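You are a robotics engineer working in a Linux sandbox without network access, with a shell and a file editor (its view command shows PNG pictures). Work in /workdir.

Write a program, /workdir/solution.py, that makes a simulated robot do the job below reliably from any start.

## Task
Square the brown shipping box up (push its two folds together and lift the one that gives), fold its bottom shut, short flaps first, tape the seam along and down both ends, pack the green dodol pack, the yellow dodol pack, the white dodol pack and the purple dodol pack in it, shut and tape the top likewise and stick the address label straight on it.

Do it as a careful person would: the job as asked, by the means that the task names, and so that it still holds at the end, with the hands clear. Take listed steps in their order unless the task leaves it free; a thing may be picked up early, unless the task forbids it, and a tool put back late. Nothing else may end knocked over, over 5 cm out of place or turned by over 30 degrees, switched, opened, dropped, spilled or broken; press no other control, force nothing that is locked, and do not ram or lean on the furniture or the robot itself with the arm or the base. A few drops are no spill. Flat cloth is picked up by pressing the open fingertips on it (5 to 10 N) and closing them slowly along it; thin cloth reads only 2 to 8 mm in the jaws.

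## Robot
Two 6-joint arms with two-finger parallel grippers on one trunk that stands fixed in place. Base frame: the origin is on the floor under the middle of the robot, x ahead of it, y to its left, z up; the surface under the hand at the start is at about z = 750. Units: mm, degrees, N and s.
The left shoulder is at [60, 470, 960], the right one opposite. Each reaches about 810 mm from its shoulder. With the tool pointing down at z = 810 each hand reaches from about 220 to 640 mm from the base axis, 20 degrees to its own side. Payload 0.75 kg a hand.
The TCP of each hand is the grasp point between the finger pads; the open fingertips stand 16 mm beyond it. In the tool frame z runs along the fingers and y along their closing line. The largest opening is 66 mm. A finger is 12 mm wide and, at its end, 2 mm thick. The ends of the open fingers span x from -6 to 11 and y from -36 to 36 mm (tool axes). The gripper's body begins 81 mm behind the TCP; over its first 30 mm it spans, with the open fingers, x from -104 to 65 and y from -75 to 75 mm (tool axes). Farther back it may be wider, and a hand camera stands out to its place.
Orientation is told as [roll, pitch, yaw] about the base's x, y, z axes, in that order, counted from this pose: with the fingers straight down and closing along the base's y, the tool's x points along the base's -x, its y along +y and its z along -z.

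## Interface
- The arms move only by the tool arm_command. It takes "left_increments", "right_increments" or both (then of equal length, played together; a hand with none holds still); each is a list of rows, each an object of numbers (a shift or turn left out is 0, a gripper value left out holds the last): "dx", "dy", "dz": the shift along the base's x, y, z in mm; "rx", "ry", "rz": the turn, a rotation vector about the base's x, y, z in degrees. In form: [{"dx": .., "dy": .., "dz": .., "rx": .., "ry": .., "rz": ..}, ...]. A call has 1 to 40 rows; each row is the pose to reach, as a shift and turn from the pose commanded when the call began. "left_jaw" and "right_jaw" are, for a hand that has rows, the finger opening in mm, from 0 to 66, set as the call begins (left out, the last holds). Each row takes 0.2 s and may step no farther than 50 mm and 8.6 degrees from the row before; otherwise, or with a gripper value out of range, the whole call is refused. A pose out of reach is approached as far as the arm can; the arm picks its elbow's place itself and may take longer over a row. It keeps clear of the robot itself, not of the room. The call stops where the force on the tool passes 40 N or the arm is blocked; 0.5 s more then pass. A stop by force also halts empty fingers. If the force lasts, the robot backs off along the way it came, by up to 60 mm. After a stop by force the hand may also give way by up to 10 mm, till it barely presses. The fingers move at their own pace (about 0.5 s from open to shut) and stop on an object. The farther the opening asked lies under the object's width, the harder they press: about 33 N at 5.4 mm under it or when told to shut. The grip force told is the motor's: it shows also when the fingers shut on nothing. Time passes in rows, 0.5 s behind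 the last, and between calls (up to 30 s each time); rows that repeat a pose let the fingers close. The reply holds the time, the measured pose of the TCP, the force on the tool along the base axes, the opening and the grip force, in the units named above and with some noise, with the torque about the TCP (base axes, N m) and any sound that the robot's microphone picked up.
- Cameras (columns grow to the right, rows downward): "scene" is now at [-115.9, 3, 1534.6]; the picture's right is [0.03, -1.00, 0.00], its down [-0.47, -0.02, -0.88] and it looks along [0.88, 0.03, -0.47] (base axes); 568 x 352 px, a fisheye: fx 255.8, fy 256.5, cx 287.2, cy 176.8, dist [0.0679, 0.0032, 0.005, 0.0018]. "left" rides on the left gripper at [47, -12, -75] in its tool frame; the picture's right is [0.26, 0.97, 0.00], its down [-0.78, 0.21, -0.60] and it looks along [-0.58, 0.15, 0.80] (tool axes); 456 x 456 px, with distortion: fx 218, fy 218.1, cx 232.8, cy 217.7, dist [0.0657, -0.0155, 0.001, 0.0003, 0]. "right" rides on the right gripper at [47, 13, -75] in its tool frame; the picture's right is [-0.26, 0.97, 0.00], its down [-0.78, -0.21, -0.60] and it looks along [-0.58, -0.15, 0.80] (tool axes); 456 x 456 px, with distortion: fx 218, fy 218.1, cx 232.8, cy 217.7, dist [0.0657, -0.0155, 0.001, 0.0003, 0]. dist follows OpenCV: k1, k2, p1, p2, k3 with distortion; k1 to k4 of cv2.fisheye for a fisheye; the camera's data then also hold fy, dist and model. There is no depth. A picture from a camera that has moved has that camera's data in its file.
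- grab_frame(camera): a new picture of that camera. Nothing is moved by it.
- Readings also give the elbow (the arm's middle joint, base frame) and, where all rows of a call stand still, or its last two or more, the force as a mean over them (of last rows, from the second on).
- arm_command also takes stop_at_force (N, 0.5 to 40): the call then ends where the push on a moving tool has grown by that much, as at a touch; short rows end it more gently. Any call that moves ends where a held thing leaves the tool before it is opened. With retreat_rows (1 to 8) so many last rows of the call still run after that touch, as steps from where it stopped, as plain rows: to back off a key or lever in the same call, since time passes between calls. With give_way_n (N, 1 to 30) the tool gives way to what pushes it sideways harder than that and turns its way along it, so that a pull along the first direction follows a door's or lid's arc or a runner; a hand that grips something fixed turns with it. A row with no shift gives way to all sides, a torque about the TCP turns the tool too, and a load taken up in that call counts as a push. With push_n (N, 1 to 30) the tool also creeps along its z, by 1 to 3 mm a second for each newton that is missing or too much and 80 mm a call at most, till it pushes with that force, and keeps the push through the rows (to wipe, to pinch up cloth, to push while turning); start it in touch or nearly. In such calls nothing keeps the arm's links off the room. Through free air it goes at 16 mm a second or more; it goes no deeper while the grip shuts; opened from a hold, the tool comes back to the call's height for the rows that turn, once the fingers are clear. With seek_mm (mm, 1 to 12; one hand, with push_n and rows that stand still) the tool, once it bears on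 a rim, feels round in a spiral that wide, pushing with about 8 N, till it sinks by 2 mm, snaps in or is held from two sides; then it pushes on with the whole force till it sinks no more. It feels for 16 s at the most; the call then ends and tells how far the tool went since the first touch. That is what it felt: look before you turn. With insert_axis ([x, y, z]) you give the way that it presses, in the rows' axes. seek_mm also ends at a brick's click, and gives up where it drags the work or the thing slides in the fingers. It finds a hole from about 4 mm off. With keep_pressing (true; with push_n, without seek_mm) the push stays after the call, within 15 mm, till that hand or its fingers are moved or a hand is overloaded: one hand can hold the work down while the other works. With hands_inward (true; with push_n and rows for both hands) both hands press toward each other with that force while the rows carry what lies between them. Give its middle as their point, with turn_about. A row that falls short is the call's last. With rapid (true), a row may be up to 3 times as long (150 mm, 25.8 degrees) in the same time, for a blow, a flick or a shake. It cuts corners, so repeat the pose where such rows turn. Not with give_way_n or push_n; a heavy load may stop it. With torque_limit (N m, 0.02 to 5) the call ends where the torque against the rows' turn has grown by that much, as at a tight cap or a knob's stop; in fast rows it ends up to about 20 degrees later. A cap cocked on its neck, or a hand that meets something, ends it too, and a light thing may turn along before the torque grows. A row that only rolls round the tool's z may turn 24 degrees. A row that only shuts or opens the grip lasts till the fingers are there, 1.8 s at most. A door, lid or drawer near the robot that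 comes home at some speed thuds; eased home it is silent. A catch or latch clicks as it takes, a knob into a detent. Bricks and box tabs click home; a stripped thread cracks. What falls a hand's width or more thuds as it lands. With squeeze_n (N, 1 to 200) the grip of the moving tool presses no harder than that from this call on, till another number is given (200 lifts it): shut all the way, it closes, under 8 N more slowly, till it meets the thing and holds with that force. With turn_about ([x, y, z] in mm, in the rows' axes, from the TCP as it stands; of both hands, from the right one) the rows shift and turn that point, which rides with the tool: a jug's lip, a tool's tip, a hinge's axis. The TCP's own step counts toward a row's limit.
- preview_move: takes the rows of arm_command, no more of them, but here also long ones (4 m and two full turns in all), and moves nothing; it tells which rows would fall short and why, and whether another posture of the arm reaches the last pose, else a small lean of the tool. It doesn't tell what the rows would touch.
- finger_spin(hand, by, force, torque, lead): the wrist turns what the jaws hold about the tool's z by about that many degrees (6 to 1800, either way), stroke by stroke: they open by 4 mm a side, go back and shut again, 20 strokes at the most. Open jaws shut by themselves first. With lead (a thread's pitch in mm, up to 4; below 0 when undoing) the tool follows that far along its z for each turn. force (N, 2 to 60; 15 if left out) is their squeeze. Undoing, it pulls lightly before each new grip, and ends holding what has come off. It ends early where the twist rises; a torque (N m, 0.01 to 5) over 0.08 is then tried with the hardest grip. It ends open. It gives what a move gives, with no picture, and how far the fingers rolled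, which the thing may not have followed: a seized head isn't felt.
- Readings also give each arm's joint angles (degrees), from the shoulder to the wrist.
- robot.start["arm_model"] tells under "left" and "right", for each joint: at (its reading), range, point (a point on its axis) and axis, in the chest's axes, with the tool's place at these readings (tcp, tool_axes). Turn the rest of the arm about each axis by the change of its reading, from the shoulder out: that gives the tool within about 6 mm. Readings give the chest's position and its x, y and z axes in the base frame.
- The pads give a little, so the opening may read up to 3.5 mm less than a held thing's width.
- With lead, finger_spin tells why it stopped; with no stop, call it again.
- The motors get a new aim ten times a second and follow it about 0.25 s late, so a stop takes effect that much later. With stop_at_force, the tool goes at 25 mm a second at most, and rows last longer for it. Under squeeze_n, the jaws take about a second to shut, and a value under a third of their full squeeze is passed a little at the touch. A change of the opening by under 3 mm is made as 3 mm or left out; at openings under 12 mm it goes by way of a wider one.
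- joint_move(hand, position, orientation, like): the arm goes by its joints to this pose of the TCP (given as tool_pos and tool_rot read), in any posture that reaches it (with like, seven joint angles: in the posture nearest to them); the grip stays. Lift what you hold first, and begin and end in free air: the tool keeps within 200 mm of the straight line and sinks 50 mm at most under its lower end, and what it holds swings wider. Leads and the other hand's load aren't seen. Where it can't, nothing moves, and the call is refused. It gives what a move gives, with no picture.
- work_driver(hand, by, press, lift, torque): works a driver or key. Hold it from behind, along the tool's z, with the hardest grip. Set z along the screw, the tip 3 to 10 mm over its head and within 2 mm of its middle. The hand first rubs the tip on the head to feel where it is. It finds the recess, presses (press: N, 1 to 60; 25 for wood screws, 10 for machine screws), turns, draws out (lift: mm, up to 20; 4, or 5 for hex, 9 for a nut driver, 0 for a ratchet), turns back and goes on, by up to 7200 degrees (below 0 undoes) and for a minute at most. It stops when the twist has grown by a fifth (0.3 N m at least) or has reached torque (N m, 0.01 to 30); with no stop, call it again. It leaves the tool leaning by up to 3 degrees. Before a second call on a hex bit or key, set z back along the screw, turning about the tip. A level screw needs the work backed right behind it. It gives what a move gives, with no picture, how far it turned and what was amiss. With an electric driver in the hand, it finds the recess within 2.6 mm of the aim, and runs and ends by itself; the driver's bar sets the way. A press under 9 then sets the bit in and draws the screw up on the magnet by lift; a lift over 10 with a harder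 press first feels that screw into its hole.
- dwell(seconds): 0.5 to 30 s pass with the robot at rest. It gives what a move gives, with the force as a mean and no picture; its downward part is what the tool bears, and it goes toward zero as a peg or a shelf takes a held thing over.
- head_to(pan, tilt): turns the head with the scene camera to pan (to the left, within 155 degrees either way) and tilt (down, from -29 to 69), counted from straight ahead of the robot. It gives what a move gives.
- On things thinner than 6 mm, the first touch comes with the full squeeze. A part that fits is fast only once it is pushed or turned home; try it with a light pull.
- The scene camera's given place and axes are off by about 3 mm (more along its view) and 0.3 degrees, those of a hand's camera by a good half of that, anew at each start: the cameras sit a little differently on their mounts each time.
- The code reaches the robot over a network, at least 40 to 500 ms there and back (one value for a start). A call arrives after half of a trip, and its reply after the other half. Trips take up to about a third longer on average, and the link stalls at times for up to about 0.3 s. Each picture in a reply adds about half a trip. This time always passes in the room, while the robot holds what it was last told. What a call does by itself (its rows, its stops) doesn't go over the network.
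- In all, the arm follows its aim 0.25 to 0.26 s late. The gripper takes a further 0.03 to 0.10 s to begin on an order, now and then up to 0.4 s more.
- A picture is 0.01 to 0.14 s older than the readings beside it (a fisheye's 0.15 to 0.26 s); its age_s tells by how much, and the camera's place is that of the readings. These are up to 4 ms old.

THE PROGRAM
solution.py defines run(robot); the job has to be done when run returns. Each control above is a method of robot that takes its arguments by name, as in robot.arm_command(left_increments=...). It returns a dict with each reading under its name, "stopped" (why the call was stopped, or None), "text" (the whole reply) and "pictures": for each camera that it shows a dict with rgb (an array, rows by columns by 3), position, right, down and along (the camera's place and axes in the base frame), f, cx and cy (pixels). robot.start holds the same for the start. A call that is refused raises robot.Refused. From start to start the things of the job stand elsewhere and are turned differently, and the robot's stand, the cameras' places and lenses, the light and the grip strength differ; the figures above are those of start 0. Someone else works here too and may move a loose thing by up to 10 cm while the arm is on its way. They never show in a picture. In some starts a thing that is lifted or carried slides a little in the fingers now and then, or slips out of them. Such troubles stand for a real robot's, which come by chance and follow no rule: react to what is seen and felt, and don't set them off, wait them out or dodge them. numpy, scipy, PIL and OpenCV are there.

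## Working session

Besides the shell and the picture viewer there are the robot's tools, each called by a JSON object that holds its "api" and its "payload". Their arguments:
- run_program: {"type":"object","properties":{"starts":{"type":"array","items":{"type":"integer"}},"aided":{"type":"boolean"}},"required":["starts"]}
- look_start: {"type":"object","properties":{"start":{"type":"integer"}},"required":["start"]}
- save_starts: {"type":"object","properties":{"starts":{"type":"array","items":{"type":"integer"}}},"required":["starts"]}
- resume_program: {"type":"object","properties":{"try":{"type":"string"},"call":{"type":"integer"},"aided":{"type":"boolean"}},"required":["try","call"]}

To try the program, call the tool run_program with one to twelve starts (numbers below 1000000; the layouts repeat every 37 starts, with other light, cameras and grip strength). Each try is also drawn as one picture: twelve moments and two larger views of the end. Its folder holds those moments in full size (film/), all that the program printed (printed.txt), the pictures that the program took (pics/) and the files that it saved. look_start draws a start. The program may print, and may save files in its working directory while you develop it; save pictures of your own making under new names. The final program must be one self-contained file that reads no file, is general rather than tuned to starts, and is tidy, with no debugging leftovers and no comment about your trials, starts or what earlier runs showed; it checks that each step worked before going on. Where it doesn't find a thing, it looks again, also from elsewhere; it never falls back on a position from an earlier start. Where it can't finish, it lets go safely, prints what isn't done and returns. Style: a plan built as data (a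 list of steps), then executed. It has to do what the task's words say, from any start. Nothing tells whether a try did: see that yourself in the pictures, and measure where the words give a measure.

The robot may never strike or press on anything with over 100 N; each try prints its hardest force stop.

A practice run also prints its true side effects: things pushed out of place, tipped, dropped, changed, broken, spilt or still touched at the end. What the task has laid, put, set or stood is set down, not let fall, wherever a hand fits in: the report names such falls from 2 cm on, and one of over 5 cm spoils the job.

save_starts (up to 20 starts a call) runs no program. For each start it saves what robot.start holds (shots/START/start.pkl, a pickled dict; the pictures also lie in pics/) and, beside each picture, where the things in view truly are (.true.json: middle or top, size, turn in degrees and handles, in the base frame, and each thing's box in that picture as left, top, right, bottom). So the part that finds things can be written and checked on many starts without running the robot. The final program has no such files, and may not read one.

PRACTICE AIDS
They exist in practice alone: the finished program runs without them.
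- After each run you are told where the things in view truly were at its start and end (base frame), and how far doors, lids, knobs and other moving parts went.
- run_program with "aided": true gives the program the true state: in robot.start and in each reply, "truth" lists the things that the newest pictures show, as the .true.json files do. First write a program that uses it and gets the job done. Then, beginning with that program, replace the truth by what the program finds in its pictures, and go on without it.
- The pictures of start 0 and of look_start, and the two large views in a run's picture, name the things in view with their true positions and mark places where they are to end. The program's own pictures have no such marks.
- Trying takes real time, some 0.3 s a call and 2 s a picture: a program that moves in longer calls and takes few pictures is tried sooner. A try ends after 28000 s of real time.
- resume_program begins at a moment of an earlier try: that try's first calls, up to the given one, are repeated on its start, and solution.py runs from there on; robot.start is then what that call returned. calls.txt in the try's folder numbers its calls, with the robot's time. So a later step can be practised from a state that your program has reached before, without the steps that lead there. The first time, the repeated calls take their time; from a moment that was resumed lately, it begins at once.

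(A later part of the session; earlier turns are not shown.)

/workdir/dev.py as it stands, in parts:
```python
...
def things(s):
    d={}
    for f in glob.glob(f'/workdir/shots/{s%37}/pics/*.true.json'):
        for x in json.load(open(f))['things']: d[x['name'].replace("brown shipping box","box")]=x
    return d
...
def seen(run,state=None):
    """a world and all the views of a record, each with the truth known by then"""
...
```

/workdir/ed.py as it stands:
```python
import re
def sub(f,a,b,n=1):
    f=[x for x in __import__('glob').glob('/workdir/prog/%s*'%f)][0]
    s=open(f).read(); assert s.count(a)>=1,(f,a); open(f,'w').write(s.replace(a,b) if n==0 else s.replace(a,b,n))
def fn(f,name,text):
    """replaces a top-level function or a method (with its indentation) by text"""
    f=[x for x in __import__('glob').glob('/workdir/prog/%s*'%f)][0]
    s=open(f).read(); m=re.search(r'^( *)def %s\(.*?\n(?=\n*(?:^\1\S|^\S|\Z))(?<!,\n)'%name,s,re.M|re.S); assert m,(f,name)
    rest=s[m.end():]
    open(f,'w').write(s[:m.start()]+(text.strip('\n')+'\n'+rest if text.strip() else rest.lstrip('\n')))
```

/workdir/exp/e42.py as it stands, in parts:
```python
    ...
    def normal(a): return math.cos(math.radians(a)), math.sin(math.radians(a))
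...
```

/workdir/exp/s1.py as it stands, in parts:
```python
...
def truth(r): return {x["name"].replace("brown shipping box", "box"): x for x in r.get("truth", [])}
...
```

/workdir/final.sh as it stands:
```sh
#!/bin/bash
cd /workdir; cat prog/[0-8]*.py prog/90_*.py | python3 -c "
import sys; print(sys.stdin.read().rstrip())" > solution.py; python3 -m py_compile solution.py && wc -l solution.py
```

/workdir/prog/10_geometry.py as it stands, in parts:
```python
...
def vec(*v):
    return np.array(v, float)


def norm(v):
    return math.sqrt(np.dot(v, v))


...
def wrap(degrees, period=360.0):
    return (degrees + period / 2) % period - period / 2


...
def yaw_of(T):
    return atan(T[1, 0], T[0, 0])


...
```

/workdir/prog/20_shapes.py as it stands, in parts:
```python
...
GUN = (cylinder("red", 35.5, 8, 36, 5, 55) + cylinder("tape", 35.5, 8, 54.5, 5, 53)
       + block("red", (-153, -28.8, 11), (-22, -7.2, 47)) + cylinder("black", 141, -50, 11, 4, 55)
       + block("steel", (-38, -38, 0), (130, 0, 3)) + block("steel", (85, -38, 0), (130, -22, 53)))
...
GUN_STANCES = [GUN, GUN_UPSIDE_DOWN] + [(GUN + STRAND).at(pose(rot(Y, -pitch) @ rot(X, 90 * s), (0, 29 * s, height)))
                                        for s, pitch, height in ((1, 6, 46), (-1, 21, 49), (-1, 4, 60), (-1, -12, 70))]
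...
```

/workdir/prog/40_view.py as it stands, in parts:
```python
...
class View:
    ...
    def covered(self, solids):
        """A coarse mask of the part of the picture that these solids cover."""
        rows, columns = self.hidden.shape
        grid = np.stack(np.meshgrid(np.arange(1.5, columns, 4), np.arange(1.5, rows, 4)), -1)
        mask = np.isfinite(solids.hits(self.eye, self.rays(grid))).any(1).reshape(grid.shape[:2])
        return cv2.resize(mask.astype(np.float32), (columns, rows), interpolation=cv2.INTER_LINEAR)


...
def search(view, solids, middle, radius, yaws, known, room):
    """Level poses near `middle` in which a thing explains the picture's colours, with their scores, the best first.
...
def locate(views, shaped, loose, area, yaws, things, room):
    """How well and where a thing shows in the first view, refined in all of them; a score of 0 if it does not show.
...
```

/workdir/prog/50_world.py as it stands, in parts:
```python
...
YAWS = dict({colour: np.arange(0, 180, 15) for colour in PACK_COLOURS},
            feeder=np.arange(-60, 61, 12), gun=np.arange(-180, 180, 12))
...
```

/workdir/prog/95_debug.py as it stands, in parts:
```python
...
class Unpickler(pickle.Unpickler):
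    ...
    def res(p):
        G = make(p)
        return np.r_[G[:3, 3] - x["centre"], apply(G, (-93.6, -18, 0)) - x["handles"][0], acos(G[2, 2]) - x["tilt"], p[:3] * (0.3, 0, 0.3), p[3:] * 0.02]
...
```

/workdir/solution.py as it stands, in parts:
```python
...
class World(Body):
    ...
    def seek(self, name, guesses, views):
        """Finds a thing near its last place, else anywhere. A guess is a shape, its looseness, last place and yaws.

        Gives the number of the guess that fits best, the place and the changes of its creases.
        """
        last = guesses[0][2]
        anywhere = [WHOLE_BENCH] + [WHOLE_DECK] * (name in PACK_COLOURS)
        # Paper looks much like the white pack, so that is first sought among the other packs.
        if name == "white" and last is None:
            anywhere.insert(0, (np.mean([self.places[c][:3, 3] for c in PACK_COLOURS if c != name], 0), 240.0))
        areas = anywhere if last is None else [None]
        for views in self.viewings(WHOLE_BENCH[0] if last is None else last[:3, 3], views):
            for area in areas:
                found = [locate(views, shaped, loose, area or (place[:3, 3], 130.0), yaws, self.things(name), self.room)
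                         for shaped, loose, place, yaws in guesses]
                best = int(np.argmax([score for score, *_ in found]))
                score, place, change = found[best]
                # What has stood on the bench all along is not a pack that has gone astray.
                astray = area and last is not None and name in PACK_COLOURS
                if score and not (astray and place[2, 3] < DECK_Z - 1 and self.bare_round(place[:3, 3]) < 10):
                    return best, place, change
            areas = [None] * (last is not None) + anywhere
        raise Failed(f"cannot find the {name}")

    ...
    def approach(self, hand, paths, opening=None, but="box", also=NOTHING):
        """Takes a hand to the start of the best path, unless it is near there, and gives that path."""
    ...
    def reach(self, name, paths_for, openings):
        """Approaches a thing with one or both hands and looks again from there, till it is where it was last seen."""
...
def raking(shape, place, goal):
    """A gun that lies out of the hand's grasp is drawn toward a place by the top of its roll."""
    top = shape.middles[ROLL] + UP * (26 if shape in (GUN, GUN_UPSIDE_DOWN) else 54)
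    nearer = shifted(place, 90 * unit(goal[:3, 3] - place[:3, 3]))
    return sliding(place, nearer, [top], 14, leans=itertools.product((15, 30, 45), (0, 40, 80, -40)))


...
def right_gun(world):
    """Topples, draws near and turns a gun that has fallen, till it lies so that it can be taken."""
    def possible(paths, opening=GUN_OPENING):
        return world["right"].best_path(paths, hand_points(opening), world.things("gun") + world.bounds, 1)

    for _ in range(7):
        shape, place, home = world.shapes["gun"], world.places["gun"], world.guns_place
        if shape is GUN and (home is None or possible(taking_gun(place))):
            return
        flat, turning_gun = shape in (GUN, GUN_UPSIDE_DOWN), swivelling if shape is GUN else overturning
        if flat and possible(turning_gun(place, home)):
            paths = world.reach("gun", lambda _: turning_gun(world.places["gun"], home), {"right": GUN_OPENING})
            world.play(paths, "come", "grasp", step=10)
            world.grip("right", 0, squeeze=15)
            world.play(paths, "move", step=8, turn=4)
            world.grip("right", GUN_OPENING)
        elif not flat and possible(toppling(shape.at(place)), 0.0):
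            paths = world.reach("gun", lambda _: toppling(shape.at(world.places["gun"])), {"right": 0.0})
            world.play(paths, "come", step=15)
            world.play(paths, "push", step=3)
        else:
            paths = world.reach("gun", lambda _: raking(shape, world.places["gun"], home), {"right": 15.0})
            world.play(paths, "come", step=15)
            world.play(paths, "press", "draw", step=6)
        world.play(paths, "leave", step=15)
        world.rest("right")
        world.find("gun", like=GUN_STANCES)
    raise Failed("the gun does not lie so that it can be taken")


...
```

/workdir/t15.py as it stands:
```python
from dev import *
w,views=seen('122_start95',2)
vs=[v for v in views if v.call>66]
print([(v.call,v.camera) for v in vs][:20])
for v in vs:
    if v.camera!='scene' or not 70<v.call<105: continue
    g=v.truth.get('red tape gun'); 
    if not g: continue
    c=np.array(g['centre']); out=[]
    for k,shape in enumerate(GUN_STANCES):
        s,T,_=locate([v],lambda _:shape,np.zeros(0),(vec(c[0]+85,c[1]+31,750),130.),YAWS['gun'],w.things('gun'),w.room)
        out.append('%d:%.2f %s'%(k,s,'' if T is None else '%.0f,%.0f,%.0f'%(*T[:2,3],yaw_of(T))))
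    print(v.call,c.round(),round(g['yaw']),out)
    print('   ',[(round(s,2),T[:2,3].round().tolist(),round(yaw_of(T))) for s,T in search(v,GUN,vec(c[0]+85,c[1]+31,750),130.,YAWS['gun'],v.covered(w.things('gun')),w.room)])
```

```bash
cd /workdir && sed -i 's/v.call>66/v.call>50/; s/70<v.call<105/50<v.call<72/' t15.py && python3 t15.py
```

```text
[(51, 'right'), (54, 'scene'), (57, 'scene'), (59, 'right'), (60, 'right'), (63, 'scene'), (66, 'scene'), (68, 'right'), (69, 'right'), (70, 'right'), (73, 'scene'), (76, 'scene'), (79, 'scene'), (82, 'right'), (99, 'scene'), (102, 'right'), (104, 'scene'), (108, 'scene'), (111, 'scene'), (114, 'scene')]
54 [ 542. -315.  779.] 22 ['0:2.31 543,-312,20', '1:1.78 608,-293,-168', '2:1.71 550,-317,34', '3:1.65 525,-309,34', '4:1.80 519,-298,22', '5:0.00 ']
    [(np.float32(0.77), [541.0, -309.0], 24), (np.float32(0.16), [703.0, -182.0], 60), (np.float32(0.09), [703.0, -350.0], 96)]
57 [ 543. -314.  779.] 22 ['0:2.58 545,-309,20', '1:0.00 ', '2:0.00 ', '3:0.00 ', '4:1.86 520,-296,23', '5:0.00 ']
    [(np.float32(1.04), [542.0, -308.0], 24), (np.float32(0.26), [704.0, -283.0], 12), (np.float32(-0.13), [603.0, -156.0], 168)]
63 [ 463. -346.  779.] 22 ['0:2.32 465,-341,20', '1:0.00 ', '2:1.77 472,-352,27', '3:0.00 ', '4:0.00 ', '5:0.00 ']
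    [(np.float32(0.7), [462.0, -340.0], 24), (np.float32(0.16), [675.0, -300.0], -12), (np.float32(0.02), [523.0, -188.0], 156)]
66 [ 463. -346.  779.] 22 ['0:2.73 466,-340,21', '1:1.84 464,-340,49', '2:0.00 ', '3:0.00 ', '4:0.00 ', '5:0.00 ']
    [(np.float32(1.09), [462.0, -340.0], 24), (np.float32(0.12), [675.0, -330.0], -12), (np.float32(0.06), [523.0, -188.0], 84)]
```

```bash
cd /workdir && cat rp.py; cat > t15.py <<'EOF'
from dev import *
import dev
w,views=seen('122_start95',2)
V={v.call:v for v in views}
loc=dev.locate
def find(v,last,like):
    out=[]
    for k,shape in like:
        s,T,_=locate([v],lambda _:shape,np.zeros(0),(last[:3,3],130.),YAWS['gun'],w.things('gun'),w.room)
        out.append((s,k,T))
    print(v.call,v.camera,v.truth['red tape gun']['centre'],['%d:%.2f %s'%(k,s,'' if T is None else '%.0f,%.0f,%.0f'%(*T[:2,3],yaw_of(T))) for s,k,T in out])
    print('    ',[(round(float(s),2),T[:2,3].round().tolist(),round(yaw_of(T))) for s,T in search(v,GUN,last[:3,3],130.,YAWS['gun'],v.covered(w.things('gun')),w.room)])
    return max(out,key=lambda o:o[0])[2]
last=w.places['gun']
for c in sorted(V):
    if 45<c<80:
        T=find(V[c],last,list(enumerate(GUN_STANCES)) if c in (57,66,76) else [(0,GUN)])
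        if T is not None and c not in (54,63,73): last=T
EOF
python3 t15.py
```

```text
#!/usr/bin/env python3
# rp.py RUN...: replays whole runs offline; logs each seek
import sys; sys.path.insert(0,'/workdir')
from dev import *
import dev
exec(compile(open('/workdir/prog/90_run.py').read(),'90_run.py','exec'),vars(dev))
seek=World.seek
def spy(s,name,guesses,views):
    b,T,ch=seek(s,name,guesses,views)
    if views:
        m=[colour_match(v,guesses[b][0](ch).at(T),s.things(name)+s.room) for v in views]
        out.setdefault((name,views[0].camera=='scene'),[]).append((round(float(m[0]),2),s.robot.robot.i-1))
    return b,T,ch
World.seek=spy
for run in sys.argv[1:]:
    out={}; TRUTH.clear()
    try: dev.run(Recorder(Replay(run)))
    except (AssertionError,IndexError) as e: print('diverged',e)
    print(run,*['%s%s %s'%(k[0],'' if k[1] else '/w',sorted(v)[:2]) for k,v in sorted(out.items())],flush=True)
47 scene [480.0, -379.0, 779.0] ['0:2.67 483,-373,23']
     [(1.09, [484.0, -374.0], 24)]
48 scene [480.0, -379.0, 779.0] ['0:2.67 483,-373,23']
     [(1.1, [483.0, -373.0], 24)]
51 right [480.0, -379.0, 779.0] ['0:2.10 482,-372,22']
     [(0.56, [483.0, -373.0], 24)]
54 scene [542.0, -315.0, 779.0] ['0:2.34 544,-312,20']
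     [(0.76, [543.0, -306.0], 24), (-0.09, [411.0, -408.0], -156), (-0.44, [564.0, -469.0], -72)]
57 scene [543.0, -314.0, 779.0] ['0:2.57 545,-309,20', '1:0.00 ', '2:0.00 ', '3:1.74 525,-305,35', '4:1.85 520,-296,23', '5:0.00 ']
     [(1.04, [548.0, -306.0], 24), (-0.08, [406.0, -408.0], -156), (-0.44, [558.0, -469.0], -72)]
59 right [543.0, -314.0, 779.0] ['0:1.93 610,-276,-174']
     [(0.54, [626.0, -273.0], -180), (0.13, [494.0, -400.0], -132), (0.09, [474.0, -212.0], 132)]
60 right [543.0, -314.0, 779.0] ['0:1.91 611,-277,-176']
     [(0.54, [610.0, -281.0], -180)]
63 scene [463.0, -346.0, 779.0] ['0:2.25 465,-341,20']
     [(0.43, [494.0, -328.0], 24), (0.2, [702.0, -303.0], -12), (0.04, [545.0, -165.0], 156)]
66 scene [463.0, -346.0, 779.0] ['0:2.05 532,-325,160', '1:0.00 ', '2:0.00 ', '3:0.00 ', '4:0.00 ', '5:0.00 ']
     [(0.69, [530.0, -328.0], 156), (0.19, [702.0, -333.0], -12), (0.09, [682.0, -171.0], 84)]
68 right [463.0, -346.0, 779.0] ['0:2.11 531,-312,179']
     [(0.56, [527.0, -299.0], -168)]
69 right [463.0, -346.0, 779.0] ['0:1.94 528,-302,-164']
     [(0.56, [526.0, -302.0], -168)]
70 right [463.0, -346.0, 779.0] ['0:1.98 527,-301,-162']
     [(0.56, [523.0, -296.0], -156)]
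73 scene [421.0, -422.0, 779.0] ['0:0.00 ']
     [(0.42, [482.0, -392.0], 168), (0.15, [471.0, -184.0], 12), (-0.03, [654.0, -275.0], -24)]
76 scene [421.0, -423.0, 779.0] ['0:1.96 489,-398,164', '1:0.00 ', '2:0.00 ', '3:0.00 ', '4:0.00 ', '5:0.00 ']
     [(0.69, [487.0, -397.0], 168), (0.14, [471.0, -184.0], 12), (-0.03, [654.0, -275.0], -24)]
79 scene [421.0, -423.0, 779.0] ['0:2.67 423,-418,24']
     [(1.06, [423.0, -419.0], 24), (-0.15, [494.0, -272.0], 72), (-0.2, [585.0, -449.0], 156)]
```

```bash
cd /workdir && ls runs/*/record.pkl | tail -30 | tr '\n' ' '; cat > t15.py <<'EOF'
from dev import *
import dev
for run in sys.argv[1:]:
    w,views=seen(run,2); rng=np.random.default_rng(0); n=0; t={130:0,210:0}
    for v in views:
        g=v.truth.get('red tape gun')
        if not g or v.call<46 or g['centre'][2]>783 or abs(g.get('tilt',0))>5: continue
        last=vec(*g['centre'][:2],750)+(np.r_[rng.normal(0,70,2),0] if v.camera=='scene' else np.r_[rng.normal(0,5,2),0]); res={}
        for r in (130,210):
            t0=time.process_time(); s,T,_=locate([v],lambda _:GUN,np.zeros(0),(last,float(r)),YAWS['gun'],w.things('gun'),w.room); t[r]+=time.process_time()-t0
            res[r]='-' if T is None else 'ok' if norm(T[:2,3]-g['centre'][:2])<15 and abs(wrap(yaw_of(T)-g['yaw']))<8 else 'BAD%.2f'%s
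        n+=1
        if set(res.values())!={'ok'}: print(v.call,v.camera,round(norm(last[:2]-g['centre'][:2])),res)
    print(run,n,t)
EOF
python3 t15.py 122_start95 & python3 t15.py 122_start14; wait
```

```text
runs/104_start45/record.pkl runs/104_start46/record.pkl runs/104_start47/record.pkl runs/104_start48/record.pkl runs/104_start49/record.pkl runs/104_start50/record.pkl runs/109_start51/record.pkl runs/109_start52/record.pkl runs/109_start53/record.pkl runs/109_start54/record.pkl runs/109_start55/record.pkl runs/109_start56/record.pkl runs/109_start57/record.pkl runs/109_start58/record.pkl runs/109_start59/record.pkl runs/109_start60/record.pkl runs/109_start81/record.pkl runs/109_start87/record.pkl runs/110_start59/record.pkl runs/111_start48/record.pkl runs/112_start48/record.pkl runs/113_start58/record.pkl runs/114_start58/record.pkl runs/115_start58/record.pkl runs/116_start58/record.pkl runs/118_start30/record.pkl runs/118_start39/record.pkl runs/118_start67/record.pkl runs/122_start14/record.pkl runs/122_start95/record.pkl 122_start14 22 {130: 13.60025746800001, 210: 26.953843935000005}
59 right 3 {130: 'BAD1.62', 210: 'BAD1.62'}
60 right 12 {130: 'BAD1.63', 210: 'BAD1.63'}
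69 right 7 {130: 'BAD1.96', 210: 'BAD1.96'}
131 scene 156 {130: 'BAD1.79', 210: 'ok'}
133 right 6 {130: '-', 210: '-'}
171 scene 87 {130: '-', 210: '-'}
122_start95 36 {130: 22.941302595999993, 210: 34.09297749399999}
```

```bash
cd /workdir && cat > e6.py <<'EOF'
from ed import *
sub('80', '''            paths = world.reach("gun", lambda _: raking(shape, world.places["gun"], home), {"right": 15.0})
''', '''            paths = {"right": world.approach("right", raking(shape, place, home), 15.0, "gun")}
''')
sub('50', '''        last = guesses[0][2]
''', '''        last, radius = guesses[0][2], 210.0 if name == "gun" else 130.0
''')
sub('50', '''                found = [locate(views, shaped, loose, area or (place[:3, 3], 130.0), yaws, self.things(name), self.room)
                         for shaped, loose, place, yaws in guesses]''', '''                found = [locate(views, shaped, loose, area or (at[:3, 3], radius), yaws, self.things(name), self.room)
                         for shaped, loose, at, yaws in guesses]''')
EOF
PYTHONPATH=. python3 e6.py && ./final.sh && awk 'length>120' solution.py | wc -l; python3 -m pyflakes solution.py; diff old/final121.py solution.py; python3 dry.py 21 3 14; cp solution.py old/final123.py; cp -r prog old/prog123
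```

```text
2695 solution.py
0
1190c1190
<         last = guesses[0][2]
---
>         last, radius = guesses[0][2], 210.0 if name == "gun" else 130.0
1198,1199c1198,1199
<                 found = [locate(views, shaped, loose, area or (place[:3, 3], 130.0), yaws, self.things(name), self.room)
<                          for shaped, loose, place, yaws in guesses]
---
>                 found = [locate(views, shaped, loose, area or (at[:3, 3], radius), yaws, self.things(name), self.room)
>                          for shaped, loose, at, yaws in guesses]
1726a1727,1733
> def raking(shape, place, goal):
>     """A gun that lies out of the hand's grasp is drawn toward a place by the top of its roll."""
>     top = shape.middles[ROLL] + UP * (26 if shape in (GUN, GUN_UPSIDE_DOWN) else 54)
>     nearer = shifted(place, 90 * unit(goal[:3, 3] - place[:3, 3]))
>     return sliding(place, nearer, [top], 14, leans=itertools.product((15, 30, 45), (0, 40, 80, -40)))
> 
> 
2342,2346c2349,2355
<     """Topples and turns a gun that has fallen, till it lies so that it can be taken."""
<     for _ in range(6):
<         shape = world.shapes["gun"]
<         if shape is GUN and (world.guns_place is None or world["right"].best_path(
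<                 taking_gun(world.places["gun"]), hand_points(GUN_OPENING), world.things("gun") + world.bounds, 1)):
---
>     """Topples, draws near and turns a gun that has fallen, till it lies so that it can be taken."""
>     def possible(paths, opening=GUN_OPENING):
>         return world["right"].best_path(paths, hand_points(opening), world.things("gun") + world.bounds, 1)
> 
>     for _ in range(7):
>         shape, place, home = world.shapes["gun"], world.places["gun"], world.guns_place
>         if shape is GUN and (home is None or possible(taking_gun(place))):
2348,2351c2357,2359
<         if shape in (GUN, GUN_UPSIDE_DOWN):
<             turning_gun = swivelling if shape is GUN else overturning
<             paths = world.reach("gun", lambda _: turning_gun(world.places["gun"], world.guns_place),
<                                 {"right": GUN_OPENING})
---
>         flat, turning_gun = shape in (GUN, GUN_UPSIDE_DOWN), swivelling if shape is GUN else overturning
>         if flat and possible(turning_gun(place, home)):
>             paths = world.reach("gun", lambda _: turning_gun(world.places["gun"], home), {"right": GUN_OPENING})
2356c2364
<         else:
---
>         elif not flat and possible(toppling(shape.at(place)), 0.0):
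2359a2368,2371
>         else:
>             paths = {"right": world.approach("right", raking(shape, place, home), 15.0, "gun")}
>             world.play(paths, "come", step=15)
>             world.play(paths, "press", "draw", step=6)
2635c2647
<             world.find(name, view, like=GUN_STANCES if name == "gun" else ())
---
>             world.find(name, view, like=GUN_STANCES if name == "gun" and world.guns_place is not None else ())
21 st 385,-40 l:g l:y l:w l:p R 448,-51,-81>435,0,-81 sq 435,0,-81 label left 0 +1 t1248 cpu10
3 st 385,-40 l:g l:y l:w l:p R 490,-177,-90>450,-100,-90 sq 450,-100,-90 label left 0 +1 t1244 cpu10
14 st 385,-40 l:g l:y l:w l:p R 495,-243,-112>405,-180,-112 sq 405,-180,-112 label left -20 -1 t1252 cpu8
python3.13: No module named pyflakes
```

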